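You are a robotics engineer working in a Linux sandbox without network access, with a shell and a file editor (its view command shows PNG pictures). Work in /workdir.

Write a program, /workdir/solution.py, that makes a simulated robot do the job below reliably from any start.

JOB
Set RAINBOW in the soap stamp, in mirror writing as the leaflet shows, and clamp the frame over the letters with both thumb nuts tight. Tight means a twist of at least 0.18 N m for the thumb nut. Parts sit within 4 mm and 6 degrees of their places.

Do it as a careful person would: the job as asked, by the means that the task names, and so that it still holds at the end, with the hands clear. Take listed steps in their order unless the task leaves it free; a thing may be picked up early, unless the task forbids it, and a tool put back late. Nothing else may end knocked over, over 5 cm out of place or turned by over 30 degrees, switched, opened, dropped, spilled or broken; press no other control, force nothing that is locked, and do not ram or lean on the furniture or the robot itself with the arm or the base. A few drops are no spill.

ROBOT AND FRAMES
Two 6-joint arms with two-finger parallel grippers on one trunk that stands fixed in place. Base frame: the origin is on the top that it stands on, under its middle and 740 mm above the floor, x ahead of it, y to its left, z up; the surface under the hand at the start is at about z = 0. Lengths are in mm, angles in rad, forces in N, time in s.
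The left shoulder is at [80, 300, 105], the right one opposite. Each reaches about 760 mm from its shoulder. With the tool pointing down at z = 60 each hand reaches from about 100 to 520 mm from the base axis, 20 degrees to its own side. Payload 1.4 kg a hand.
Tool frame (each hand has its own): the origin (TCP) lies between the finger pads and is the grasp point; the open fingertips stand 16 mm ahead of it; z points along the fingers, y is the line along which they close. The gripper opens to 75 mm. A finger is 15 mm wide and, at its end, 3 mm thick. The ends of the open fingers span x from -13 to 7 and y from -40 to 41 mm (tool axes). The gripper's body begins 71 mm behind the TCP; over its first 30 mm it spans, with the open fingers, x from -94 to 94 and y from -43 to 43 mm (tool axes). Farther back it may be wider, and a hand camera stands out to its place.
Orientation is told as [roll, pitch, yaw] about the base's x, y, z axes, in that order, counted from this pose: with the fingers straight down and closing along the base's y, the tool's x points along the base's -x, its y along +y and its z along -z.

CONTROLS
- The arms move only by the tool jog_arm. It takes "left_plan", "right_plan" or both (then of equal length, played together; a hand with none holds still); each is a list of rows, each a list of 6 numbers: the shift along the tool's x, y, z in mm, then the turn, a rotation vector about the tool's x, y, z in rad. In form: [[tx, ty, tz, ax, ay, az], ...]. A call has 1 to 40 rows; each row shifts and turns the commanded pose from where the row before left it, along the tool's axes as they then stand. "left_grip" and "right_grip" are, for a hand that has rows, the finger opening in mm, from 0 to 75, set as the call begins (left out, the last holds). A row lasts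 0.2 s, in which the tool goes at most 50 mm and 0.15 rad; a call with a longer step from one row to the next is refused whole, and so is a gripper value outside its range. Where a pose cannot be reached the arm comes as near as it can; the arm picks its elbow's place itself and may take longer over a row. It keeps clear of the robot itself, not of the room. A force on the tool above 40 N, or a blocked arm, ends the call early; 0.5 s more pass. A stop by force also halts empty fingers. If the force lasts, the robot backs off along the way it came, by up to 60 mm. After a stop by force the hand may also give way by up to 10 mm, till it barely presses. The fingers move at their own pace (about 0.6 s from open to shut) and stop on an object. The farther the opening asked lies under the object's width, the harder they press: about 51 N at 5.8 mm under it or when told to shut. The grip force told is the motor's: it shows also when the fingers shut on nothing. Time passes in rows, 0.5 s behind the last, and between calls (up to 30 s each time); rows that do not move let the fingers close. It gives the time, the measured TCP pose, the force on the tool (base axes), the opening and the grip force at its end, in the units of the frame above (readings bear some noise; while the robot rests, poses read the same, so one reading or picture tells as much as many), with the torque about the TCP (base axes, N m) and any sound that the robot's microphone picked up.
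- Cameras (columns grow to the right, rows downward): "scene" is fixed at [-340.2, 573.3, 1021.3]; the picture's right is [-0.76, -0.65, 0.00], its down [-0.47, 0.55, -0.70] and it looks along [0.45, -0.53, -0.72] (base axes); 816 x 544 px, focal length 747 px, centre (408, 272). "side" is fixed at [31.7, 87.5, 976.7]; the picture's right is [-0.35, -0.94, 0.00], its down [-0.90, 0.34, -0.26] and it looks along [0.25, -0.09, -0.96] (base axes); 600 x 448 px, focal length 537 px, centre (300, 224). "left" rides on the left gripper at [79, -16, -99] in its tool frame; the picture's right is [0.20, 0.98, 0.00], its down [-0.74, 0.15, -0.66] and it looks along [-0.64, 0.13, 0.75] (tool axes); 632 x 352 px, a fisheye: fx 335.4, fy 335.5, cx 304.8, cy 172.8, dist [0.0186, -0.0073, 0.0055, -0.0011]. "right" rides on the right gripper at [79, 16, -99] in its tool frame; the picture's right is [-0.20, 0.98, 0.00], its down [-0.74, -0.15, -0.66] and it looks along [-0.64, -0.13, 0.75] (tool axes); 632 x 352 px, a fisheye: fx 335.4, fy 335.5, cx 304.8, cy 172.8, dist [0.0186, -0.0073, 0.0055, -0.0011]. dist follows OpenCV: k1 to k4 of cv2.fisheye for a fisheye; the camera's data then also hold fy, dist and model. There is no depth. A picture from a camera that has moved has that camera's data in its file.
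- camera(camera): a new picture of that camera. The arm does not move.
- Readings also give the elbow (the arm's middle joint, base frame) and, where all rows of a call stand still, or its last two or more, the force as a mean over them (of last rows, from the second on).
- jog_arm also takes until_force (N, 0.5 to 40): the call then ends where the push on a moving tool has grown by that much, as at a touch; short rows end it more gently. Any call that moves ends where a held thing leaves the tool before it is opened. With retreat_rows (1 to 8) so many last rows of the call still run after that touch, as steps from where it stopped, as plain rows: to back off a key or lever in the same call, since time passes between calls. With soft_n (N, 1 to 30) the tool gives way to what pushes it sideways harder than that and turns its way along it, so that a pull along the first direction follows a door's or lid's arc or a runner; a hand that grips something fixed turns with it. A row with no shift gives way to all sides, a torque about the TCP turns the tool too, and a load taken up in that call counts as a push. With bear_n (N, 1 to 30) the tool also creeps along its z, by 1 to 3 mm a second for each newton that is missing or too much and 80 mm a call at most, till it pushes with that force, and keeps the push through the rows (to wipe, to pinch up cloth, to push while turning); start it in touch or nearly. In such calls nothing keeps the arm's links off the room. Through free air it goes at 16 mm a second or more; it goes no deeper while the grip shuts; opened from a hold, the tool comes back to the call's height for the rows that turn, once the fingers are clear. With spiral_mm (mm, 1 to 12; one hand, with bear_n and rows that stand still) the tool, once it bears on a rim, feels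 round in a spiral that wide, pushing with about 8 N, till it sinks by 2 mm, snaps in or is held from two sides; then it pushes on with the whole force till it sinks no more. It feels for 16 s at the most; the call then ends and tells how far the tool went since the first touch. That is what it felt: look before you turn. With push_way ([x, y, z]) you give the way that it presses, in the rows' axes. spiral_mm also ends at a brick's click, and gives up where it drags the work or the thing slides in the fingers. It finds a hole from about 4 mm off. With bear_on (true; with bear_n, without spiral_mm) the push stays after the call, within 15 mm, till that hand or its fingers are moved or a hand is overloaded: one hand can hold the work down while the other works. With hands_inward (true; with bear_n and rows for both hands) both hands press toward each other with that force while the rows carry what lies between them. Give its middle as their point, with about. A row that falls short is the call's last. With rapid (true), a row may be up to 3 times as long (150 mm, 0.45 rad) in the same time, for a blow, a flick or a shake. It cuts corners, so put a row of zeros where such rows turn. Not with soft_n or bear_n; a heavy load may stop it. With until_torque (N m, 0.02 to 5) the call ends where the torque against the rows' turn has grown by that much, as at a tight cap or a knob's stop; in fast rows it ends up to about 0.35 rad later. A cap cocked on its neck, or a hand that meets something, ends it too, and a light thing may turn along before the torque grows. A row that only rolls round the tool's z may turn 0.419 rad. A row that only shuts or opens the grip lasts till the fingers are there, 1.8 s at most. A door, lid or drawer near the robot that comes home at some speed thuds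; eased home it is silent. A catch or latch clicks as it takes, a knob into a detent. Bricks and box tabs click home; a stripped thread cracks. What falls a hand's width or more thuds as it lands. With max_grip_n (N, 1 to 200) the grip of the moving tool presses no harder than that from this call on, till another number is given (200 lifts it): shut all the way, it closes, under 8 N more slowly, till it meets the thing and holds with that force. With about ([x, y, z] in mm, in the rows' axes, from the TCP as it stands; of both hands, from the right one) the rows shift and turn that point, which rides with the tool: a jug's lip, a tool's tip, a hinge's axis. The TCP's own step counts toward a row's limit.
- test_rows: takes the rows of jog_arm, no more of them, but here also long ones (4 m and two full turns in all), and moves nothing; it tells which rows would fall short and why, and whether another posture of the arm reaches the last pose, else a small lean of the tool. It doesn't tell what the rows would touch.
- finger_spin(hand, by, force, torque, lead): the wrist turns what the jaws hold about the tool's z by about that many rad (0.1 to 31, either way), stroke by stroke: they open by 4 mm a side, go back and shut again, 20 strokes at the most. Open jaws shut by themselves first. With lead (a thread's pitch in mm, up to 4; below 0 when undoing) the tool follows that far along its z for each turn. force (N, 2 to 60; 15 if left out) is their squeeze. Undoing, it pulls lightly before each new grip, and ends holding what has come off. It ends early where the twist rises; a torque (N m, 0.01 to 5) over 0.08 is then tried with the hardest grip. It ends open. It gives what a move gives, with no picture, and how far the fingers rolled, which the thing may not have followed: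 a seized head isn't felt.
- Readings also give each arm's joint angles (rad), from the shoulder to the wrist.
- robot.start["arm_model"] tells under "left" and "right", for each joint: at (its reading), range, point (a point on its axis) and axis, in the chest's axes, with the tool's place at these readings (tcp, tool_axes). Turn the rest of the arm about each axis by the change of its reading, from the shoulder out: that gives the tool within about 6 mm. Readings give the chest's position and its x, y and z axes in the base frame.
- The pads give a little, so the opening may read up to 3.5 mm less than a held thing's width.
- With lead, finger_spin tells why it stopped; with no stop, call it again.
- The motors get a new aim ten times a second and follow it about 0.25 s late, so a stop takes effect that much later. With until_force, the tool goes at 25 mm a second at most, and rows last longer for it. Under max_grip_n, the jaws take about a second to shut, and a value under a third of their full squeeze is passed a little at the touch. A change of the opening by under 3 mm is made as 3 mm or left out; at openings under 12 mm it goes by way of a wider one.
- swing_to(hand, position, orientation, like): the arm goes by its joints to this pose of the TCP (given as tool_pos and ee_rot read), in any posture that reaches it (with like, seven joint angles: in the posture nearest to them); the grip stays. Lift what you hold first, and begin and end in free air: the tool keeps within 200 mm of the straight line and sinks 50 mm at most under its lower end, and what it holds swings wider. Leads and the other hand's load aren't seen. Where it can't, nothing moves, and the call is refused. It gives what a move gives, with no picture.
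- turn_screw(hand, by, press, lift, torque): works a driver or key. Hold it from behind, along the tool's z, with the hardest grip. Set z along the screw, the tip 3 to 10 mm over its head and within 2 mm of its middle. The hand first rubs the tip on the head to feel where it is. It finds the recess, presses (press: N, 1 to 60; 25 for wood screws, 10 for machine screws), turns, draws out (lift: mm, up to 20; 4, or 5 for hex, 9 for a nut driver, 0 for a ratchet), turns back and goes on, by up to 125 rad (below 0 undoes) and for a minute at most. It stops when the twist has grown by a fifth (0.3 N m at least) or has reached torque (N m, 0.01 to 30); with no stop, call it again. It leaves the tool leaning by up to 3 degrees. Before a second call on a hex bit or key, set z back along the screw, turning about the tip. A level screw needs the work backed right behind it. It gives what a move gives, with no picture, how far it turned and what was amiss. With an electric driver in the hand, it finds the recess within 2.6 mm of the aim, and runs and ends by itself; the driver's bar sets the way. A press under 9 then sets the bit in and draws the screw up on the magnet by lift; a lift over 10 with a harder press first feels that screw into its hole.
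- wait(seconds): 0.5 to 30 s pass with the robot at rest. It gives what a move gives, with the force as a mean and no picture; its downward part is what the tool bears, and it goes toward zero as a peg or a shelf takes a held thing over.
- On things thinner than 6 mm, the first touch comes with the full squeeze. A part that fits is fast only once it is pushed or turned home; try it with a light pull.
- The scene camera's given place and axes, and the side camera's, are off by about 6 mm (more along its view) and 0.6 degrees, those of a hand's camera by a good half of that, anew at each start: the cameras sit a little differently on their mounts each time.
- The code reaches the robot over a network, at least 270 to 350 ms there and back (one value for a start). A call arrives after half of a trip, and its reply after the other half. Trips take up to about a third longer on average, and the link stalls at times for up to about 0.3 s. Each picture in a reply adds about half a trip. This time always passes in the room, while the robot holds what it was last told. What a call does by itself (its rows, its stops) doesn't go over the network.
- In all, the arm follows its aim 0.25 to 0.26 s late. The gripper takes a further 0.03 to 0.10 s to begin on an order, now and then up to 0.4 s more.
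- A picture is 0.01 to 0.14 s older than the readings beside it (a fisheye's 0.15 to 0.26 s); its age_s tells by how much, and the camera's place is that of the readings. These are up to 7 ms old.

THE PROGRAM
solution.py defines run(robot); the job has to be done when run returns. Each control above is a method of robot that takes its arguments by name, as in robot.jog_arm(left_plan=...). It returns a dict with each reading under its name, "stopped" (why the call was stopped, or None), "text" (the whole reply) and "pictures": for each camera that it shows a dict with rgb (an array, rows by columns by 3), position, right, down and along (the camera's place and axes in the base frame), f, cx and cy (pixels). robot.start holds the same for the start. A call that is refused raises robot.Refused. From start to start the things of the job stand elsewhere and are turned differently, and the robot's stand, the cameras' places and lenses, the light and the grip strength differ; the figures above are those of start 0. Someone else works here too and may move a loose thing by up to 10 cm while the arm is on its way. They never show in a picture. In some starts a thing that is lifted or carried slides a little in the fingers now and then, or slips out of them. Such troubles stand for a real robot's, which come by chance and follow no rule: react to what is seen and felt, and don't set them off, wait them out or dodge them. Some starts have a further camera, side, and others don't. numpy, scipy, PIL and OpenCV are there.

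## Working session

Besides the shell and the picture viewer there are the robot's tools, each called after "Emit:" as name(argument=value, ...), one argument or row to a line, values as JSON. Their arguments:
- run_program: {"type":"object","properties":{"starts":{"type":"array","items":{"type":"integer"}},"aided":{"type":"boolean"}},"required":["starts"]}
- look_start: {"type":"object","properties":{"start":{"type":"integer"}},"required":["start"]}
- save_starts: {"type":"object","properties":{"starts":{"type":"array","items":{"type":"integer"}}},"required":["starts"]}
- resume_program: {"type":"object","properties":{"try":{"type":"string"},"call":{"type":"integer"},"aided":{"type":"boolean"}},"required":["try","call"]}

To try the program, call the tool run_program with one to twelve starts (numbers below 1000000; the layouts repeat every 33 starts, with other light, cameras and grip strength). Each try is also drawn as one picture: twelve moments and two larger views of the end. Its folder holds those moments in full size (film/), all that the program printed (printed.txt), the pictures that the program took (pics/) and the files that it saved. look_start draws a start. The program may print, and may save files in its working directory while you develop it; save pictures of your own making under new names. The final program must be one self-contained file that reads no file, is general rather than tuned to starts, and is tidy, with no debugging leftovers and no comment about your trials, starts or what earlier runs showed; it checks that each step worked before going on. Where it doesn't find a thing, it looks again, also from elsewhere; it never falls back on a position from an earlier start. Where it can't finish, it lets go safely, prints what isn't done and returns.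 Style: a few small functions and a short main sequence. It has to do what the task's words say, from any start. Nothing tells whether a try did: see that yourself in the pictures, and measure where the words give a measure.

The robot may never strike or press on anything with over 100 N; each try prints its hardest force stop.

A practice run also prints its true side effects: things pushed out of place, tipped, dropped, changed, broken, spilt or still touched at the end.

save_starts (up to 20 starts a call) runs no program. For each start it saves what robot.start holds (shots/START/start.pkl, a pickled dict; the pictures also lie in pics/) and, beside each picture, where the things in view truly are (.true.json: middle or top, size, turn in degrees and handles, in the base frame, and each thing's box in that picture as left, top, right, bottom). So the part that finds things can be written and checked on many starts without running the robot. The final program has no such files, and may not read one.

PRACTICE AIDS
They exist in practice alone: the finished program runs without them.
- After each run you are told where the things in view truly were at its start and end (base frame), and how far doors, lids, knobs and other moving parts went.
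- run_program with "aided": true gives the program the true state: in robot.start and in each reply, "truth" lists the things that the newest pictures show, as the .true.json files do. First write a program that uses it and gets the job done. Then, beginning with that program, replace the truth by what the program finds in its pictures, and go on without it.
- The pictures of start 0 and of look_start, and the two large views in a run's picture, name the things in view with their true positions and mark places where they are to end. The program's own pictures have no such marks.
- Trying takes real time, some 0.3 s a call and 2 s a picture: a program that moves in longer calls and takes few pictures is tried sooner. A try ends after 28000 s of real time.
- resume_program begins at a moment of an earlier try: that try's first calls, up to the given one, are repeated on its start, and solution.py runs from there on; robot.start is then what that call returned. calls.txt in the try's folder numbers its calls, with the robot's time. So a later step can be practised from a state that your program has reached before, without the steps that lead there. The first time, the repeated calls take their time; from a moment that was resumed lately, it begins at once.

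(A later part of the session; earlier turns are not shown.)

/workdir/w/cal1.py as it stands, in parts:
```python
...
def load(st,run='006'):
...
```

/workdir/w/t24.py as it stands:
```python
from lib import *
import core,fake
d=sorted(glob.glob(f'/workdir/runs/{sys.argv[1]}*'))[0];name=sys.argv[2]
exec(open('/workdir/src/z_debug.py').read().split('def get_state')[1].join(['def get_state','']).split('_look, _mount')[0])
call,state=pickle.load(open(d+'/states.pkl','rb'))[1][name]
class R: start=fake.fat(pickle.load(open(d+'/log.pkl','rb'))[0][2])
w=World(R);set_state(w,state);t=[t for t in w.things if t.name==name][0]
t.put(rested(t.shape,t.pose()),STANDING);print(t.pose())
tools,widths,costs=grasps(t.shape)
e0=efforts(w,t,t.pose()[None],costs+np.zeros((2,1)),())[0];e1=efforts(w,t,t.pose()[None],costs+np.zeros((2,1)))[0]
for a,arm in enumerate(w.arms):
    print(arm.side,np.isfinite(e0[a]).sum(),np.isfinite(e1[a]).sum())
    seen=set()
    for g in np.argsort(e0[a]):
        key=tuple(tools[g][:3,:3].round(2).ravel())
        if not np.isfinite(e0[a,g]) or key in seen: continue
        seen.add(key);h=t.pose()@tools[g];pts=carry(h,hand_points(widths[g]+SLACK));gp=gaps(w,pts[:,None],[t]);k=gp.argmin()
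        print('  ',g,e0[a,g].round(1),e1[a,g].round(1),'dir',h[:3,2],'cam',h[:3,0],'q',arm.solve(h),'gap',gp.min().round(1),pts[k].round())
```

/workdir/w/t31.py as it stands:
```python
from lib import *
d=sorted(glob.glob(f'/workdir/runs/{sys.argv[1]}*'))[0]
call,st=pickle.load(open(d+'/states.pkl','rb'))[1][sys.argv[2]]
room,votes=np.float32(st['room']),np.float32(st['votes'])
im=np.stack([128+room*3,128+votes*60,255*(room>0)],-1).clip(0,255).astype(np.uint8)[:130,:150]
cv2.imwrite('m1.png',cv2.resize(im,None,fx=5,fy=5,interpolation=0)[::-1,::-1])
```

Emit:
run_program(
  starts=[55,37,44,35,34,64,62,65,40,56],
  aided=true,
)

```text
start 55: the program ran to its end; ended at 2025 s after 720 calls; force stops 0; side effects: none; picture: runs/045_start55/film.png
truly, at the start (base frame, mm): red letter block middle [376.0, -68.0, 15.0], turned 86.0 degrees; orange letter block middle [139.0, -54.0, 15.0], turned 64.0 degrees; yellow letter block middle [368.0, 7.0, 15.0], turned 28.0 degrees; green letter block middle [376.0, -164.0, 15.0], turned 114.0 degrees; teal letter block middle [380.0, -123.0, 15.0], turned 107.0 degrees; blue letter block middle [390.0, -249.0, 15.0], turned 45.0 degrees; purple letter block middle [362.0, -382.0, 15.0], turned 79.0 degrees; clamp frame middle [290.0, -312.0, 4.0], turned 0.0 degrees; thumb nut middle [62.0, -99.0, 6.0], turned -129.0 degrees; thumb nut middle [277.0, 20.0, 6.0], turned -37.0 degrees; red soap arch middle [298.0, -442.0, 27.0], turned -86.0 degrees; letter rack middle [315.0, -140.0, 6.0], turned -90.0 degrees; soap stamp body middle [217.0, -140.0, 20.0], turned -90.0 degrees; green soap arch middle [213.0, -458.0, 17.0], turned -94.0 degrees; stamp leaflet middle [555.0, -33.0, 133.0],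 turned -96.0 degrees; yellow soap arch middle [355.0, -600.0, 20.0], turned -93.0 degrees
truly, at the end (base frame, mm): red letter block middle [217.0, -181.0, 30.0], turned -91.0 degrees; orange letter block middle [217.0, -168.0, 30.0], turned -91.0 degrees; yellow letter block middle [217.0, -156.0, 30.0], turned 89.0 degrees; green letter block middle [217.0, -144.0, 30.0], turned -91.0 degrees; teal letter block middle [217.0, -130.0, 30.0], turned -91.0 degrees; blue letter block middle [217.0, -117.0, 30.0], turned 89.0 degrees; purple letter block middle [218.0, -101.0, 30.0], turned -91.0 degrees; clamp frame middle [218.0, -140.0, 27.0], turned 89.0 degrees; thumb nut middle [218.0, -52.0, 37.0], turned -115.0 degrees; thumb nut middle [216.0, -228.0, 36.0], turned 176.0 degrees; green soap arch middle [213.0, -458.0, 17.0], turned -94.0 degrees; red soap arch middle [298.0, -442.0, 27.0], turned -86.0 degrees; rainbow mould middle [240.0, -600.0, 20.0], turned -90.0 degrees; yellow soap arch middle [355.0, -600.0, 20.0], turned -93.0 degrees; blue soap arch middle [215.0, -740.0, 13.0], turned -85.0 degrees; orange soap arch middle [300.0, -755.0, 24.0], turned -87.0 degrees
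Trying again: frame is not where it was.
RAINBOW is set and clamped.
cpu 108 MB 273

start 37: the program ran to its end; ended at 2065 s after 749 calls; force stops 0; side effects: none; picture: runs/045_start37/film.png
truly, at the start (base frame, mm): red letter block middle [378.0, -351.0, 15.0], turned 62.0 degrees; orange letter block middle [116.0, 128.0, 15.0], turned 113.0 degrees; yellow letter block middle [60.0, -112.0, 15.0], turned 144.0 degrees; green letter block middle [204.0, 5.0, 15.0], turned 103.0 degrees; teal letter block middle [396.0, -185.0, 15.0], turned -169.0 degrees; blue letter block middle [204.0, -359.0, 15.0], turned 133.0 degrees; purple letter block middle [336.0, 87.0, 15.0], turned -54.0 degrees; clamp frame middle [231.0, -296.0, 4.0], turned 5.0 degrees; thumb nut middle [388.0, -87.0, 6.0], turned 129.0 degrees; thumb nut middle [12.0, -77.0, 6.0], turned 85.0 degrees; red soap arch middle [298.0, -442.0, 27.0], turned -86.0 degrees; stamp leaflet middle [532.0, -129.0, 133.0], turned -91.0 degrees; letter rack middle [315.0, -140.0, 6.0], turned -90.0 degrees; soap stamp body middle [217.0, -140.0, 20.0], turned -90.0 degrees; green soap arch middle [213.0, -458.0, 17.0], turned -94.0 degrees; yellow soap arch middle [355.0, -600.0, 20.0], turned -93.0 degrees
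truly, at the end (base frame, mm): red letter block middle [217.0, -183.0, 30.0], turned -91.0 degrees; orange letter block middle [217.0, -169.0, 30.0], turned -91.0 degrees; yellow letter block middle [217.0, -157.0, 30.0], turned -91.0 degrees; green letter block middle [217.0, -145.0, 30.0], turned 89.0 degrees; teal letter block middle [217.0, -132.0, 30.0], turned -91.0 degrees; blue letter block middle [217.0, -118.0, 30.0], turned -91.0 degrees; purple letter block middle [218.0, -103.0, 30.0], turned -91.0 degrees; clamp frame middle [218.0, -142.0, 27.0], turned 89.0 degrees; thumb nut middle [216.0, -229.0, 36.0], turned -87.0 degrees; thumb nut middle [218.0, -53.0, 37.0], turned 69.0 degrees; green soap arch middle [213.0, -458.0, 17.0], turned -94.0 degrees; red soap arch middle [298.0, -442.0, 27.0], turned -86.0 degrees; rainbow mould middle [240.0, -600.0, 20.0], turned -90.0 degrees; yellow soap arch middle [355.0, -600.0, 20.0], turned -93.0 degrees; blue soap arch middle [215.0, -740.0, 13.0], turned -85.0 degrees; orange soap arch middle [300.0, -755.0, 24.0], turned -87.0 degrees
Trying again: the right arm was stopped: out of reach.
RAINBOW is set and clamped.
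cpu 110 MB 272

start 44: the program ran to its end; ended at 2566 s after 873 calls; force stops 0; side effects: none; picture: runs/045_start44/film.png
truly, at the start (base frame, mm): red letter block middle [328.0, 45.0, 15.0], turned -128.0 degrees; orange letter block middle [217.0, 19.0, 15.0], turned 33.0 degrees; yellow letter block middle [266.0, -105.0, 10.0], turned 102.0 degrees; green letter block middle [286.0, 207.0, 15.0], turned 27.0 degrees; teal letter block middle [115.0, -164.0, 15.0], turned 46.0 degrees; blue letter block middle [116.0, 217.0, 15.0], turned 104.0 degrees; purple letter block middle [330.0, -130.0, 9.0], turned 119.0 degrees; clamp frame middle [250.0, -105.0, 4.0], turned 12.0 degrees; thumb nut middle [321.0, 252.0, 6.0], turned 90.0 degrees; thumb nut middle [81.0, 35.0, 6.0], turned 48.0 degrees; red soap arch middle [248.0, -242.0, 27.0], turned -86.0 degrees; rainbow leaflet middle [486.0, -398.0, 133.0], turned -91.0 degrees; stamp leaflet middle [497.0, 111.0, 133.0], turned -95.0 degrees; yellow soap arch middle [305.0, -400.0, 20.0], turned -93.0 degrees; green soap arch middle [163.0, -258.0, 17.0], turned -94.0 degrees; rainbow mould middle [190.0, -400.0, 20.0], turned -90.0 degrees
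truly, at the end (base frame, mm): red letter block middle [166.0, 19.0, 30.0], turned -90.0 degrees; orange letter block middle [166.0, 33.0, 30.0], turned -91.0 degrees; yellow letter block middle [166.0, 45.0, 30.0], turned 89.0 degrees; green letter block middle [166.0, 57.0, 30.0], turned -91.0 degrees; teal letter block middle [167.0, 71.0, 30.0], turned -91.0 degrees; blue letter block middle [167.0, 84.0, 30.0], turned 89.0 degrees; purple letter block middle [167.0, 100.0, 30.0], turned -91.0 degrees; clamp frame middle [166.0, 61.0, 27.0], turned 89.0 degrees; thumb nut middle [168.0, 149.0, 37.0], turned 12.0 degrees; thumb nut middle [166.0, -27.0, 37.0], turned 18.0 degrees; blue soap arch middle [165.0, -540.0, 13.0], turned -85.0 degrees; orange soap arch middle [250.0, -555.0, 24.0], turned -87.0 degrees; rainbow mould middle [190.0, -400.0, 20.0], turned -90.0 degrees; yellow soap arch middle [305.0, -400.0, 20.0], turned -93.0 degrees; green soap arch middle [163.0, -258.0, 17.0], turned -94.0 degrees; red soap arch middle [248.0, -242.0, 27.0], turned -86.0 degrees
Trying again: the fingers missed I.
Trying again: the fingers missed W.
RAINBOW is set and clamped.
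cpu 177 MB 316

start 35: the program ran to its end; ended at 2028 s after 722 calls; force stops 0; side effects: none; picture: runs/045_start35/film.png
truly, at the start (base frame, mm): red letter block middle [364.0, -42.0, 15.0], turned -80.0 degrees; orange letter block middle [304.0, -267.0, 15.0], turned 179.0 degrees; yellow letter block middle [343.0, 53.0, 15.0], turned -113.0 degrees; green letter block middle [257.0, 135.0, 15.0], turned -4.0 degrees; teal letter block middle [342.0, -132.0, 15.0], turned 92.0 degrees; blue letter block middle [175.0, 253.0, 15.0], turned 110.0 degrees; purple letter block middle [150.0, 135.0, 15.0], turned -117.0 degrees; clamp frame middle [244.0, -204.0, 4.0], turned -4.0 degrees; thumb nut middle [94.0, -12.0, 6.0], turned -155.0 degrees; thumb nut middle [25.0, 99.0, 6.0], turned -125.0 degrees; red soap arch middle [248.0, -342.0, 27.0], turned -86.0 degrees; stamp leaflet middle [508.0, -26.0, 133.0], turned -92.0 degrees; letter rack middle [265.0, -40.0, 6.0], turned -90.0 degrees; green soap arch middle [163.0, -358.0, 17.0], turned -94.0 degrees; rainbow leaflet middle [479.0, -500.0, 133.0], turned -90.0 degrees; soap stamp body middle [167.0, -40.0, 20.0], turned -90.0 degrees
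truly, at the end (base frame, mm): red letter block middle [167.0, -83.0, 30.0], turned -91.0 degrees; orange letter block middle [167.0, -69.0, 30.0], turned -91.0 degrees; yellow letter block middle [167.0, -57.0, 30.0], turned -90.0 degrees; green letter block middle [167.0, -45.0, 30.0], turned -90.0 degrees; teal letter block middle [167.0, -32.0, 30.0], turned -91.0 degrees; blue letter block middle [167.0, -18.0, 30.0], turned -91.0 degrees; purple letter block middle [168.0, -2.0, 30.0], turned -91.0 degrees; clamp frame middle [168.0, -41.0, 27.0], turned 89.0 degrees; thumb nut middle [166.0, -129.0, 36.0], turned 165.0 degrees; thumb nut middle [168.0, 47.0, 37.0], turned -71.0 degrees; rainbow mould middle [190.0, -500.0, 20.0], turned -90.0 degrees; yellow soap arch middle [305.0, -500.0, 20.0], turned -93.0 degrees; green soap arch middle [163.0, -358.0, 17.0], turned -94.0 degrees; red soap arch middle [248.0, -342.0, 27.0], turned -86.0 degrees; blue soap arch middle [165.0, -640.0, 13.0], turned -85.0 degrees; orange soap arch middle [250.0, -655.0, 24.0], turned -87.0 degrees
RAINBOW is set and clamped.
cpu 120 MB 274

start 34: the program ran to its end; ended at 2550 s after 856 calls; force stops 0; side effects: none; picture: runs/045_start34/film.png
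truly, at the start (base frame, mm): red letter block middle [351.0, -116.0, 15.0], turned 90.0 degrees; orange letter block middle [307.0, 246.0, 15.0], turned 163.0 degrees; yellow letter block middle [418.0, 88.0, 15.0], turned -10.0 degrees; green letter block middle [205.0, 319.0, 15.0], turned 69.0 degrees; teal letter block middle [376.0, -45.0, 15.0], turned 10.0 degrees; blue letter block middle [237.0, 384.0, 15.0], turned -3.0 degrees; purple letter block middle [159.0, 86.0, 15.0], turned -150.0 degrees; clamp frame middle [194.0, -91.0, 4.0], turned 3.0 degrees; thumb nut middle [415.0, 158.0, 6.0], turned 132.0 degrees; thumb nut middle [128.0, 168.0, 6.0], turned -87.0 degrees; red soap arch middle [298.0, -242.0, 27.0], turned -86.0 degrees; yellow soap arch middle [355.0, -400.0, 20.0], turned -93.0 degrees; rainbow leaflet middle [529.0, -400.0, 133.0], turned -90.0 degrees; green soap arch middle [213.0, -258.0, 17.0], turned -94.0 degrees; rainbow mould middle [240.0, -400.0, 20.0], turned -90.0 degrees; stamp leaflet middle [569.0, 111.0, 133.0], turned -84.0 degrees
truly, at the end (base frame, mm): red letter block middle [216.0, 19.0, 30.0], turned -91.0 degrees; orange letter block middle [216.0, 33.0, 30.0], turned -91.0 degrees; yellow letter block middle [216.0, 45.0, 30.0], turned 89.0 degrees; green letter block middle [217.0, 57.0, 30.0], turned 89.0 degrees; teal letter block middle [217.0, 70.0, 30.0], turned -91.0 degrees; blue letter block middle [217.0, 84.0, 30.0], turned 89.0 degrees; purple letter block middle [217.0, 99.0, 30.0], turned -91.0 degrees; clamp frame middle [217.0, 61.0, 27.0], turned 89.0 degrees; thumb nut middle [218.0, 148.0, 37.0], turned 131.0 degrees; thumb nut middle [216.0, -28.0, 37.0], turned -95.0 degrees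; rainbow mould middle [240.0, -400.0, 20.0], turned -90.0 degrees; blue soap arch middle [215.0, -540.0, 13.0], turned -85.0 degrees; orange soap arch middle [300.0, -555.0, 24.0], turned -87.0 degrees; yellow soap arch middle [355.0, -400.0, 20.0], turned -93.0 degrees; green soap arch middle [213.0, -258.0, 17.0], turned -94.0 degrees; red soap arch middle [298.0, -242.0, 27.0], turned -86.0 degrees
Trying again: the right arm was stopped: stopped in row 9 (right hand): the held thing left the tool; the commanded pose is now the measured one.
RAINBOW is set and clamped.
cpu 166 MB 269

start 64: the program ran to its end; ended at 963 s after 349 calls; force stops 0; side effects: none; picture: runs/045_start64/film.png
truly, at the start (base frame, mm): red letter block middle [395.0, 84.0, 15.0], turned 79.0 degrees; orange letter block middle [386.0, -174.0, 18.0], turned 155.0 degrees; yellow letter block middle [232.0, 123.0, 15.0], turned -42.0 degrees; green letter block middle [217.0, 204.0, 15.0], turned -94.0 degrees; teal letter block middle [142.0, -166.0, 15.0], turned -36.0 degrees; blue letter block middle [385.0, -9.0, 15.0], turned 86.0 degrees; purple letter block middle [157.0, 156.0, 15.0], turned 33.0 degrees; clamp frame middle [313.0, -205.0, 4.0], turned -6.0 degrees; thumb nut middle [289.0, 233.0, 6.0], turned 148.0 degrees; thumb nut middle [346.0, 99.0, 6.0], turned 107.0 degrees; red soap arch middle [298.0, -342.0, 27.0], turned -86.0 degrees; green soap arch middle [213.0, -358.0, 17.0], turned -94.0 degrees; yellow soap arch middle [355.0, -500.0, 20.0], turned -93.0 degrees; rainbow leaflet middle [529.0, -500.0, 133.0], turned -90.0 degrees; rainbow mould middle [240.0, -500.0, 20.0], turned -90.0 degrees; letter rack middle [315.0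, -40.0, 6.0], turned -90.0 degrees
truly, at the end (base frame, mm): red letter block middle [216.0, -83.0, 31.0], turned -90.0 degrees; orange letter block middle [216.0, -69.0, 31.0], turned -90.0 degrees; yellow letter block middle [216.0, -57.0, 31.0], turned 90.0 degrees; green letter block middle [216.0, -45.0, 31.0], turned -90.0 degrees; teal letter block middle [216.0, -32.0, 31.0], turned -90.0 degrees; blue letter block middle [216.0, -18.0, 31.0], turned 90.0 degrees; purple letter block middle [216.0, -3.0, 31.0], turned -90.0 degrees; clamp frame middle [312.0, -206.0, 4.0], turned -7.0 degrees; thumb nut middle [289.0, 233.0, 6.0], turned 148.0 degrees; thumb nut middle [346.0, 99.0, 6.0], turned 107.0 degrees; rainbow mould middle [240.0, -500.0, 20.0], turned -90.0 degrees; green soap arch middle [213.0, -358.0, 17.0], turned -94.0 degrees; yellow soap arch middle [355.0, -500.0, 20.0], turned -93.0 degrees; red soap arch middle [298.0, -342.0, 27.0], turned -86.0 degrees; blue soap arch middle [215.0, -640.0, 13.0], turned -85.0 degrees; orange soap arch middle [300.0, -655.0, 24.0], turned -87.0 degrees
Trying again: no way to take frame.
Trying again: no way to take frame.
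Trying again: no way to take frame.
Trying again: no way to take frame.
Trying again: no way to take frame.
Trying again: no way to take frame.
Trying again: no way to take frame.
Trying again: no way to take frame.
Trying again: no way to take frame.
Trying again: no way to take frame.
Trying again: no way to take frame.
Trying again: no way to take frame.
Not done: frame could not be put in its place
cpu 98 MB 271

start 62: the program ran to its end; ended at 2288 s after 828 calls; force stops 0; side effects: none; picture: runs/045_start62/film.png
truly, at the start (base frame, mm): red letter block middle [220.0, -114.0, 15.0], turned 83.0 degrees; orange letter block middle [89.0, 58.0, 15.0], turned 166.0 degrees; yellow letter block middle [108.0, 130.0, 15.0], turned -74.0 degrees; green letter block middle [366.0, 173.0, 15.0], turned 34.0 degrees; teal letter block middle [300.0, -155.0, 15.0], turned 90.0 degrees; blue letter block middle [215.0, 187.0, 15.0], turned -10.0 degrees; purple letter block middle [352.0, -87.0, 15.0], turned -101.0 degrees; clamp frame middle [219.0, -225.0, 4.0], turned -9.0 degrees; thumb nut middle [127.0, 238.0, 6.0], turned -78.0 degrees; thumb nut middle [57.0, -82.0, 6.0], turned 155.0 degrees; red soap arch middle [248.0, -342.0, 27.0], turned -86.0 degrees; stamp leaflet middle [522.0, -21.0, 133.0], turned -88.0 degrees; letter rack middle [265.0, -40.0, 6.0], turned -90.0 degrees; green soap arch middle [163.0, -358.0, 17.0], turned -94.0 degrees; rainbow leaflet middle [479.0, -500.0, 133.0], turned -90.0 degrees; soap stamp body middle [167.0, -40.0, 20.0], turned -90.0 degrees
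truly, at the end (base frame, mm): red letter block middle [166.0, -83.0, 30.0], turned -91.0 degrees; orange letter block middle [166.0, -69.0, 30.0], turned -91.0 degrees; yellow letter block middle [167.0, -57.0, 30.0], turned -91.0 degrees; green letter block middle [167.0, -45.0, 30.0], turned 89.0 degrees; teal letter block middle [167.0, -32.0, 30.0], turned -91.0 degrees; blue letter block middle [167.0, -18.0, 30.0], turned 89.0 degrees; purple letter block middle [168.0, -3.0, 30.0], turned -91.0 degrees; clamp frame middle [167.0, -41.0, 27.0], turned 89.0 degrees; thumb nut middle [168.0, 47.0, 37.0], turned -126.0 degrees; thumb nut middle [166.0, -129.0, 36.0], turned 39.0 degrees; rainbow mould middle [190.0, -500.0, 20.0], turned -90.0 degrees; yellow soap arch middle [305.0, -500.0, 20.0], turned -93.0 degrees; green soap arch middle [163.0, -358.0, 17.0], turned -94.0 degrees; red soap arch middle [248.0, -342.0, 27.0], turned -86.0 degrees; blue soap arch middle [165.0, -640.0, 13.0], turned -85.0 degrees; orange soap arch middle [250.0, -655.0, 24.0], turned -87.0 degrees
Trying again: the right arm was stopped: out of reach.
REFUSED swing_to it found no way there; nothing moved
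REFUSED swing_to it found no way there; nothing moved
Trying again: the right arm was stopped: stopped in row 8 (right hand): the held thing left the tool; the commanded pose is now the measured one.
RAINBOW is set and clamped.
cpu 131 MB 275

start 65: the program ran to its end; ended at 5718 s after 2726 calls; force stops 0; side effects: none; picture: runs/045_start65/film.png
truly, at the start (base frame, mm): red letter block middle [151.0, -118.0, 15.0], turned -6.0 degrees; orange letter block middle [375.0, -167.0, 15.0], turned -125.0 degrees; yellow letter block middle [379.0, 72.0, 15.0], turned 91.0 degrees; green letter block middle [371.0, 1.0, 15.0], turned 78.0 degrees; teal letter block middle [385.0, -75.0, 15.0], turned -16.0 degrees; blue letter block middle [167.0, -290.0, 15.0], turned -71.0 degrees; purple letter block middle [158.0, 212.0, 15.0], turned 63.0 degrees; clamp frame middle [290.0, -212.0, 4.0], turned 0.0 degrees; thumb nut middle [265.0, -155.0, 6.0], turned -180.0 degrees; thumb nut middle [137.0, 54.0, 6.0], turned -157.0 degrees; red soap arch middle [298.0, -342.0, 27.0], turned -86.0 degrees; green soap arch middle [213.0, -358.0, 17.0], turned -94.0 degrees; yellow soap arch middle [355.0, -500.0, 20.0], turned -93.0 degrees; rainbow leaflet middle [529.0, -500.0, 133.0], turned -90.0 degrees; rainbow mould middle [240.0, -500.0, 20.0], turned -90.0 degrees; letter rack middle [315.0, -40.0, 6.0], turned -90.0 degrees
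truly, at the end (base frame, mm): red letter block middle [216.0, -95.0, 37.0], turned -90.0 degrees; orange letter block middle [216.0, -82.0, 37.0], turned -90.0 degrees; yellow letter block middle [217.0, -70.0, 36.0], turned 90.0 degrees; green letter block middle [217.0, -58.0, 35.0], turned 90.0 degrees; teal letter block middle [217.0, -44.0, 35.0], turned -90.0 degrees; blue letter block middle [216.0, -31.0, 34.0], turned 90.0 degrees; purple letter block middle [216.0, -15.0, 33.0], turned -90.0 degrees; clamp frame middle [217.0, -56.0, 32.0], turned 90.0 degrees; thumb nut middle [218.0, -127.0, 45.0], turned 72.0 degrees; thumb nut middle [220.0, 56.0, 12.0], turned -180.0 degrees; rainbow mould middle [240.0, -500.0, 20.0], turned -90.0 degrees; green soap arch middle [213.0, -358.0, 17.0], turned -94.0 degrees; yellow soap arch middle [355.0, -500.0, 20.0], turned -93.0 degrees; red soap arch middle [298.0, -342.0, 27.0], turned -86.0 degrees; blue soap arch middle [215.0, -640.0, 13.0], turned -85.0 degrees; orange soap arch middle [300.0, -655.0, 24.0], turned -87.0 degrees
Trying again: the left arm was stopped: out of reach.
Trying again: the right arm was stopped: stopped in row 4 (right hand): the held thing left the tool; the commanded pose is now the measured one.
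Trying again: nut 1 does not go onto its stud.
Trying again: nut 1 does not go onto its stud.
Trying again: nut 1 does not go onto its stud.
Trying again: nut 1 does not go onto its stud.
Trying again: nut 1 does not go onto its stud.
Trying again: nut 1 does not go onto its stud.
Trying again: nut 2 is not where it was.
Trying again: nut 2 is nowhere to be seen.
Trying again: nut 2 is nowhere to be seen.
Not done: nut 2 could not be put in its place
cpu 230 MB 470

start 40: the program ran to its end; ended at 2185 s after 769 calls; force stops 0; side effects: none; picture: runs/045_start40/film.png
truly, at the start (base frame, mm): red letter block middle [350.0, -160.0, 7.0], turned 123.0 degrees; orange letter block middle [387.0, 115.0, 15.0], turned 38.0 degrees; yellow letter block middle [379.0, -99.0, 15.0], turned 52.0 degrees; green letter block middle [271.0, 174.0, 15.0], turned 107.0 degrees; teal letter block middle [232.0, -290.0, 15.0], turned -86.0 degrees; blue letter block middle [276.0, 120.0, 15.0], turned -108.0 degrees; purple letter block middle [144.0, 66.0, 15.0], turned -161.0 degrees; clamp frame middle [244.0, -204.0, 4.0], turned -3.0 degrees; thumb nut middle [72.0, 88.0, 6.0], turned -35.0 degrees; thumb nut middle [143.0, 146.0, 6.0], turned 91.0 degrees; red soap arch middle [298.0, -342.0, 27.0], turned -86.0 degrees; green soap arch middle [213.0, -358.0, 17.0], turned -94.0 degrees; yellow soap arch middle [355.0, -500.0, 20.0], turned -93.0 degrees; rainbow leaflet middle [529.0, -500.0, 133.0], turned -90.0 degrees; rainbow mould middle [240.0, -500.0, 20.0], turned -90.0 degrees; letter rack middle [315.0, -40.0, 6.0], turned -90.0 degrees
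truly, at the end (base frame, mm): red letter block middle [217.0, -81.0, 30.0], turned -90.0 degrees; orange letter block middle [217.0, -68.0, 30.0], turned -91.0 degrees; yellow letter block middle [217.0, -56.0, 30.0], turned 89.0 degrees; green letter block middle [217.0, -44.0, 30.0], turned 89.0 degrees; teal letter block middle [217.0, -30.0, 30.0], turned -91.0 degrees; blue letter block middle [217.0, -16.0, 30.0], turned -91.0 degrees; purple letter block middle [218.0, -1.0, 30.0], turned -91.0 degrees; clamp frame middle [218.0, -40.0, 27.0], turned 89.0 degrees; thumb nut middle [218.0, 47.0, 37.0], turned -78.0 degrees; thumb nut middle [216.0, -129.0, 36.0], turned 41.0 degrees; rainbow mould middle [240.0, -500.0, 20.0], turned -90.0 degrees; green soap arch middle [213.0, -358.0, 17.0], turned -94.0 degrees; blue soap arch middle [215.0, -640.0, 13.0], turned -85.0 degrees; yellow soap arch middle [355.0, -500.0, 20.0], turned -93.0 degrees; red soap arch middle [298.0, -342.0, 27.0], turned -86.0 degrees; orange soap arch middle [300.0, -655.0, 24.0], turned -87.0 degrees
RAINBOW is set and clamped.
cpu 122 MB 310

start 56: the program ran to its end; ended at 2113 s after 760 calls; force stops 0; side effects: none; picture: runs/045_start56/film.png
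truly, at the start (base frame, mm): red letter block middle [301.0, 153.0, 15.0], turned -53.0 degrees; orange letter block middle [126.0, -148.0, 15.0], turned 11.0 degrees; yellow letter block middle [179.0, 184.0, 15.0], turned 64.0 degrees; green letter block middle [400.0, -73.0, 15.0], turned -118.0 degrees; teal letter block middle [129.0, 107.0, 15.0], turned -160.0 degrees; blue letter block middle [149.0, -314.0, 15.0], turned -159.0 degrees; purple letter block middle [269.0, -19.0, 15.0], turned 3.0 degrees; clamp frame middle [271.0, -222.0, 4.0], turned -4.0 degrees; thumb nut middle [277.0, 99.0, 6.0], turned -10.0 degrees; thumb nut middle [155.0, -15.0, 6.0], turned 62.0 degrees; red soap arch middle [298.0, -342.0, 27.0], turned -86.0 degrees; green soap arch middle [213.0, -358.0, 17.0], turned -94.0 degrees; yellow soap arch middle [355.0, -500.0, 20.0], turned -93.0 degrees; rainbow leaflet middle [529.0, -500.0, 133.0], turned -90.0 degrees; rainbow mould middle [240.0, -500.0, 20.0], turned -90.0 degrees; letter rack middle [315.0, -40.0, 6.0], turned -90.0 degrees
truly, at the end (base frame, mm): red letter block middle [217.0, -83.0, 30.0], turned -91.0 degrees; orange letter block middle [217.0, -69.0, 30.0], turned -91.0 degrees; yellow letter block middle [217.0, -57.0, 30.0], turned 90.0 degrees; green letter block middle [217.0, -45.0, 30.0], turned -90.0 degrees; teal letter block middle [217.0, -31.0, 30.0], turned -90.0 degrees; blue letter block middle [217.0, -18.0, 30.0], turned -91.0 degrees; purple letter block middle [218.0, -2.0, 30.0], turned -91.0 degrees; clamp frame middle [218.0, -41.0, 27.0], turned 89.0 degrees; thumb nut middle [216.0, -129.0, 36.0], turned 176.0 degrees; thumb nut middle [218.0, 47.0, 37.0], turned 138.0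 degrees; rainbow mould middle [240.0, -500.0, 20.0], turned -90.0 degrees; green soap arch middle [213.0, -358.0, 17.0], turned -94.0 degrees; red soap arch middle [298.0, -342.0, 27.0], turned -86.0 degrees; yellow soap arch middle [355.0, -500.0, 20.0], turned -93.0 degrees; blue soap arch middle [215.0, -640.0, 13.0], turned -85.0 degrees; orange soap arch middle [300.0, -655.0, 24.0], turned -87.0 degrees
RAINBOW is set and clamped.
cpu 107 MB 272
```

```bash
cd /workdir/runs; sed -n '/==== mount frame/,$p' 045_start64/dbg.txt | cut -c1-260 | head -14; echo; sed -n '/==== mount W/,$p' 045_start65/dbg.txt | grep -v test_rows | cut -c1-260 | head -70
```

```text
==== mount frame at call 307
trouble no way to take frame
#60 c310 look r [ 310. -206.  114.] ['frame']: rack .59m.61/1/.77/1 ?frame[309,-207].75 ?frame[334,-210].57 frame .94m.74/.67/.99/1
trouble no way to take frame
#61 c313 look r [ 309. -207.  115.] ['frame']: rack .61m.62/1/.77/0 ?frame[309,-207].74 ?frame[310,-207].74 ?frame[321,-208].65 frame .93m.73/.67/.99/0
trouble no way to take frame
#62 c316 look r [ 310. -206.  116.] ['frame']: rack .60m.61/1/.77/0 ?frame[309,-207].74 ?frame[329,-209].59 frame .94m.74/.67/.99/0
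trouble no way to take frame
#63 c319 look r [ 309. -207.  115.] ['frame']: rack .56m.59/1/.78/0 ?frame[308,-207].75 ?frame[307,-207].75 ?frame[308,-207].75 ?frame[354,-213].47 frame .93m.73/.67/.94/1
trouble no way to take frame
#64 c322 look r [ 309. -207.  115.] ['frame']: rack .58m.60/1/.77/1 ?frame[307,-207].74 ?frame[335,-210].57 frame .92m.73/.67/.98/1
trouble no way to take frame
#65 c325 look r [ 309. -207.  115.] ['frame']: rack .61m.61/1/.77/0 ?frame[308,-207].74 ?frame[335,-210].57 frame .94m.73/.67/.94/1
trouble no way to take frame

==== mount W at call 256
plan W left 1089 [230. 150.   0.] cost=6.3 skew=0 direct=17.6 least=2.0 tool=[[0.0, 0.3, -1.0], [-0.0, -4.0, 30.3]]
#52 c262 look l [177. 204.  84.] ['W']: W .79m.74/1/.79/3 [+1.96] nut 2 .82m.79/1/.92/10
grip W [ 0.53  0.11 -1.24 -0.    0.   -0.  ] [1.6, 0.8, 1.4]
#53 c270 look l [231. 152.  65.] ['W']: W .82m.74/.93/.86/1 [+3.12]
hold W 16.3 [-1.37  0.08 -0.61 -0.    0.02 -0.  ]
#54 c274 look l [231. 153.  77.] ['W']: W .80m.74/1/.77/2 [+3.83]
plan W right 761 direct cost=2.3 skew=0 direct=2.3 least=2.0 tool=[[-0.0, 0.0, -1.0], [-5.5, 0.0, 31.0]]
#55 c282 look r [233. 145.  88.] ['W']: stamp .71m.61/.60/.86/8 W .92m.79/1/.74/1 [+4.49] nut 2 .83m.77/1/.83/3
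grip W [-0.24 -2.25  0.47  0.01 -0.   -0.  ] [2.7, 3.9, -1.1]
#56 c292 look r [213.  16.  91.] ['W', 'stamp']: W .89m.76/.95/.84/1 [+5.63] stamp .88m.54/.26/.93/1 rack .59m.62/.55/1/0 nut 2 .80m.76/1/.93/1
hold W 18.9 [ 0.12  0.03  0.34  0.   -0.01  0.01]
#57 c294 look r [212.  14.  63.] ['W', 'stamp']: W .90m.78/.95/.81/0 [+6.78] stamp .88m.44/.16/.77/0 rack .54m.62/.60/1/0 nut 2 .79m.75/1/.95/1
hold W 18.9 [ 0.12  0.04  0.38 -0.   -0.    0.  ]
down [-3.12  3.22  3.7   0.21  0.01 -0.  ] [-0.4, -4.5, -1.5]
pressed [-0.63 -0.42 -2.04  0.    0.02  0.  ] [1.0, 5.9, 1.3]
#58 c301 look r [217.   3.  98.] ['W', 'stamp']: stamp .98m.60/.28/.94/0 rack .54m.62/.64/.99/1 W .96m.62/.38/.98/1 [+7.50] nut 2 .77m.74/1/.95/0
after W True [ 0.85  1.03 -0.01  0.   -0.02 -0.04]
#59 c304 look r [216. -38. 116.] ['stamp']: stamp .88m.67/.64/.88/1 frame .91m.86/1/.99/1 rack .45m.57/.73/1/0 nut 1 .73m.74/1/.98/1
row R [0.86] [0.64]
row A [0.66] [0.66]
row I [0.79] [0.6]
row N [0.75] [0.66]
row B [0.93] [0.66]
row O [0.93] [0.62]
row W [0.83] [0.52]
==== mount frame at call 304
plan frame right 2 direct cost=5.6 skew=0 direct=5.6 least=5.3 tool=[[0.0, 0.0, -1.0], [-0.0, 0.0, 18.0]]
#60 c307 look r [ 287. -212.   73.] ['frame']: frame .91m.75/.75/.77/0 rack .59m.65/.77/.99/7 nut 1 .90m.82/1/.97/2
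grip frame [0.09 0.26 0.25 0.   0.   0.  ] [0.6, 0.8, 9.4]
slide -0.0
#61 c315 look r [206. -38.  91.] ['frame', 'stamp']: frame .94m.79/.74/.79/1 rack .62m.64/.57/1/0 nut 2 .73m.71/1/.95/4
hold frame 39.3 [ 0.    0.14 -0.68 -0.01  0.01 -0.  ]
slide 0.5
#62 c317 look r [206. -39.  71.] ['frame', 'stamp']: frame .89m.77/.76/.69/2 rack .56m.63/.65/1/1 nut 2 .76m.71/1/.93/0
hold frame 39.3 [ 0.15  0.05 -1.22 -0.02  0.02  0.  ]
hooked [ 1.76  0.42 18.34 -0.   -0.01 -0.  ]
slide -0.0
#63 c321 look r [215. -36.  58.] ['frame', 'stamp']: frame .92m.79/.74/.81/3 rack .51m.62/.76/1/0 nut 2 .69m.70/1/.93/1
hold frame 39.3 [ 0.23 -0.47 -0.61 -0.04  0.01 -0.  ]
studs [ 0.29  0.12 11.33  0.01 -0.   -0.  ]
shaken [ 0.11 -0.65 11.04 -0.   -0.   -0.01]
pressed [-0.74  0.64  0.08  0.    0.01 -0.  ] [1.9, 2.0, 9.0]
#64 c327 look r [220. -37.  94.] ['frame', 'stamp']: frame .88m.62/.39/.94/2 rack .52m.61/.64/1/2 nut 2 .75m.74/1/.97/1
after frame True [ 0.63 -0.62 -0.68  0.01  0.01 -0.  ]
==== mount nut 1 at call 327
plan nut 1 right 62 direct cost=2.1 skew=0 direct=2.1 least=1.6 tool=[[0.0, 0.0, -1.0], [-0.0, -0.0, 18.0]]
#65 c330 look r [ 264. -153.   73.] ['nut 1']: rack .54m.60/.85/.97/2 nut 1 .81m.71/1/.58/0
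grip nut 1 [ 1.06 -0.46 -7.55 -0.    0.   -0.  ] [1.1, -2.6, 15.7]
#66 c341 look r [ 215. -127.   87.] ['nut 1', 'stamp', 'frame']: nut 1 .71m.60/.93/.59/13 frame .77m.55/.29/.83/9 rack .45m.56/.59/.96/0 nut 2 .67m.69/1/.95/2
hold nut 1 24.6 [ 2.52  0.51  1.08 -0.   -0.06  0.  ]
#67 c343 look r [ 217. -123.   66.] ['nut 1', 'stamp', 'frame']: nut 1 .76m.64/.93/.61/0 frame .83m.50/.19/.86/1 rack .31m.42/.35/.96/0 nut 2 .65m.65/.91/.89/3
hold nut 1 24.6 [ 2.51  0.58  1.27  0.01 -0.06  0.  ]
tap [-1.69 -4.7 ] [ 1.25 -1.73] 6.1
tap [0. 0.] [ 0.56 -1.64] 6.0
tap [-0.81  0.74] [ 0.64 -1.5 ] 6.2
tap [ 0.14 -1.55] [ 0.93 -1.6 ] 6.4
tap [1.16 1.51] [ 0.7  -0.71] 6.2
tap [-2.17 -0.38] [ 0.88 -1.24] 6.4
tap [ 2.08 -1.32] [ 0.93 -1.1 ] 6.6
tap [-0.7  2.6] [1.1  0.14] 6.7
tap [-1.34 -2.58] [ 0.8  -1.48] 6.8
tap [2.92 1.07] [1.65 0.69] 6.7
tap [-3.05  1.26] [ 0.74 -0.24] 6.9
tap [ 1.48 -3.15] [ 0.66 -1.66] 7.1
tap [1.09 3.48] [1.05 0.55] 7.3
tap [-3.3  -1.91] [ 0.82 -1.77] 7.2
tap [ 3.87 -0.85] [1.43 0.27] 6.9
#68 c436 look r [ 218. -120.   87.] ['nut 1', 'stamp', 'frame']: nut 1 .73m.62/.94/.59/2 frame!! .21m.26/.28/.33/19 rack .42m.53/.52/.99/1 nut 2 .69m.71/1/.98/3
hold nut 1 23.8 [ 2.52  0.82  1.91  0.01 -0.02  0.  ]
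```

```bash
cd /workdir/w; export OMP_NUM_THREADS=1; python t24.py 045_start64 frame | head -30; python t31.py 045_start64 frame
```

```text
[[   0.99    0.11   -0.    310.42]
 [  -0.11    0.99    0.   -205.4 ]
 [   0.      0.      1.      0.  ]
 [   0.      0.      0.      1.  ]]
right 4 0
   2 0.1 inf dir [ 0. -0. -1.] cam [-0.99  0.11 -0.  ] q [0.3  0.23 2.01 0.9  0.01 0.39] gap -1.2 [ 308. -174.   10.]
   3 0.9 inf dir [-0.26  0.03 -0.97] cam [-0.96  0.1   0.26] q [ 0.26  0.47  1.77  1.16 -0.08  0.33] gap -1.2 [ 309. -174.   11.]
   1 0.9 inf dir [ 0.26 -0.03 -0.97] cam [-0.96  0.1  -0.26] q [0.37 0.01 2.25 0.66 0.13 0.45] gap -1.7 [ 307. -173.   10.]
   0 3.6 inf dir [ 0.5  -0.05 -0.87] cam [-0.86  0.09 -0.5 ] q [ 0.47 -0.19  2.48  0.41  0.28  0.5 ] gap -1.9 [ 305. -173.   11.]
left 0 0
```

View /workdir/w/m1.png

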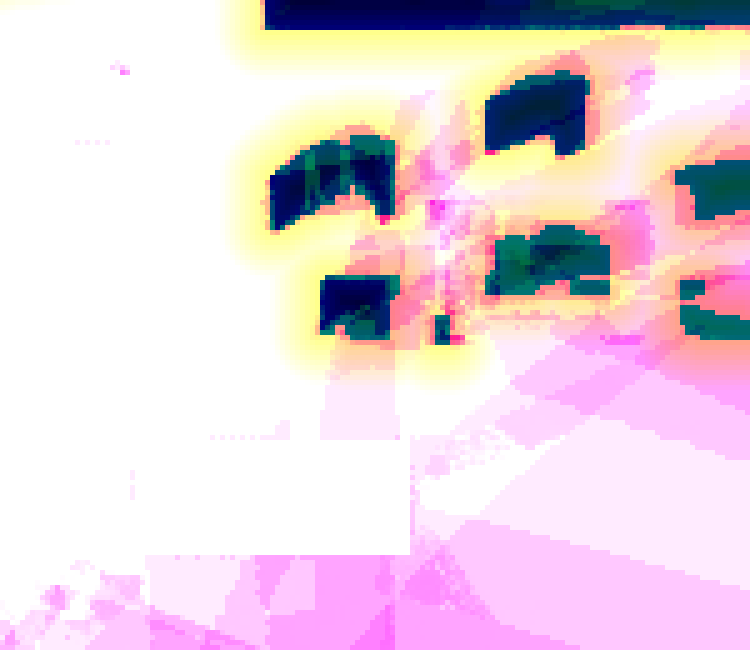

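```bash
cd /workdir/w; export OMP_NUM_THREADS=1; grep -o "^#[0-9]*\|?rack[^ ]*\|rack[!]* [^ ]*" ../runs/045_start64/dbg.txt | tr '\n' ' ' | cut -c1-1800; echo; python - <<'E'
import pickle,numpy as np
L=pickle.load(open('/workdir/runs/045_start65/log.pkl','rb'))
last=None
for c,(n,k,r) in enumerate(L[:440]):
    if isinstance(r,dict) and r.get('truth') and n=='camera':
        s=[(t['centre'],t['yaw'],t['tilt']) for t in r['truth'] if 'nut' in t['name'] and t['centre'][1]<-60]
        if s and s!=last: print(c,s);last=s
E
cat crops.py; python crops.py 045_start65 65 66 67 68
```

```text
#0 ?rack[314,-40].61 ?rack[314,-131].49 rack .45m.48/.72/.64/0 #1 rack .61m.66/.87/.88/3 #2 rack .82m.64/.44/.95/1 #3 #4 #5 #6 #7 #8 #9 #10 #12 #13 #14 #15 #16 #17 #18 #19 #20 #21 #22 #24 #25 rack .53m.62/.75/.88/4 #26 rack .51m.62/.74/.87/1 #27 rack .49m.58/.74/.87/3 #28 #29 rack .62m.67/.72/.99/4 #30 rack .56m.65/.73/.98/0 #31 rack .63m.67/.73/1/2 #32 #33 rack .33m.26/.16/.50/12 #34 rack .68m.69/.71/.97/6 #35 rack .66m.69/.71/.97/1 #36 rack .59m.64/.70/.99/0 #37 #38 #39 #40 rack .35m.43/.38/.92/6 #41 rack .64m.65/.63/.94/1 #42 rack .56m.63/.67/.99/0 #43 rack .63m.68/.73/.99/0 #44 rack .52m.47/.31/.93/6 #45 rack .67m.64/.58/.93/5 #46 rack .59m.62/.63/.94/1 #47 rack .59m.64/.67/.99/1 #48 rack .60m.49/.36/.90/1 #49 rack .55m.56/.49/.92/2 #50 rack .56m.58/.53/.92/0 #51 rack .61m.62/.60/.94/0 #52 #53 #54 #55 #56 rack .50m.49/.39/.91/0 #57 rack .53m.54/.47/.92/0 #58 rack .50m.52/.49/.91/0 #59 rack .49m.54/.85/.70/2 #60 rack .59m.61/1/.77/1 #61 rack .61m.62/1/.77/0 #62 rack .60m.61/1/.77/0 #63 rack .56m.59/1/.78/0 #64 rack .58m.60/1/.77/1 #65 rack .61m.61/1/.77/0 #66 rack .58m.60/1/.76/0 #67 rack .61m.62/1/.77/0 #68 rack .61m.61/1/.77/0 #69 rack .60m.61/1/.77/1 #70 rack .61m.61/1/.78/3 #71 #72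 rack .44m.52/.98/.71/1 

9 [([265.0, -155.0, 6.0], -180.0, 0)]
341 [([217.0, -128.0, 66.0], -136.0, 1)]
343 [([218.0, -125.0, 45.0], -136.0, 3)]
436 [([219.0, -123.0, 65.0], -145.0, 7)]
438 [([216.0, -129.0, 43.0], -145.0, 0)]
# crops.py RUN n... : central crops of debug pictures
import sys,cv2,glob,numpy as np
d=glob.glob(f'/workdir/runs/{sys.argv[1]}')[0];ims=[]
for n in sys.argv[2:]:
    im=cv2.imread(glob.glob(f'{d}/dbg/{int(n):03d}_*')[0])[40:520,330:930];im=cv2.resize(im,None,fx=.66,fy=.66,interpolation=cv2.INTER_AREA);cv2.putText(im,n,(4,14),0,.5,(0,255,255),1);ims.append(im)
while len(ims)%4 and len(ims)>4: ims.append(ims[0]*0)
cv2.imwrite('/workdir/w/m1.png',np.vstack([np.hstack(ims[i:i+4]) for i in range(0,len(ims),4)]))
```

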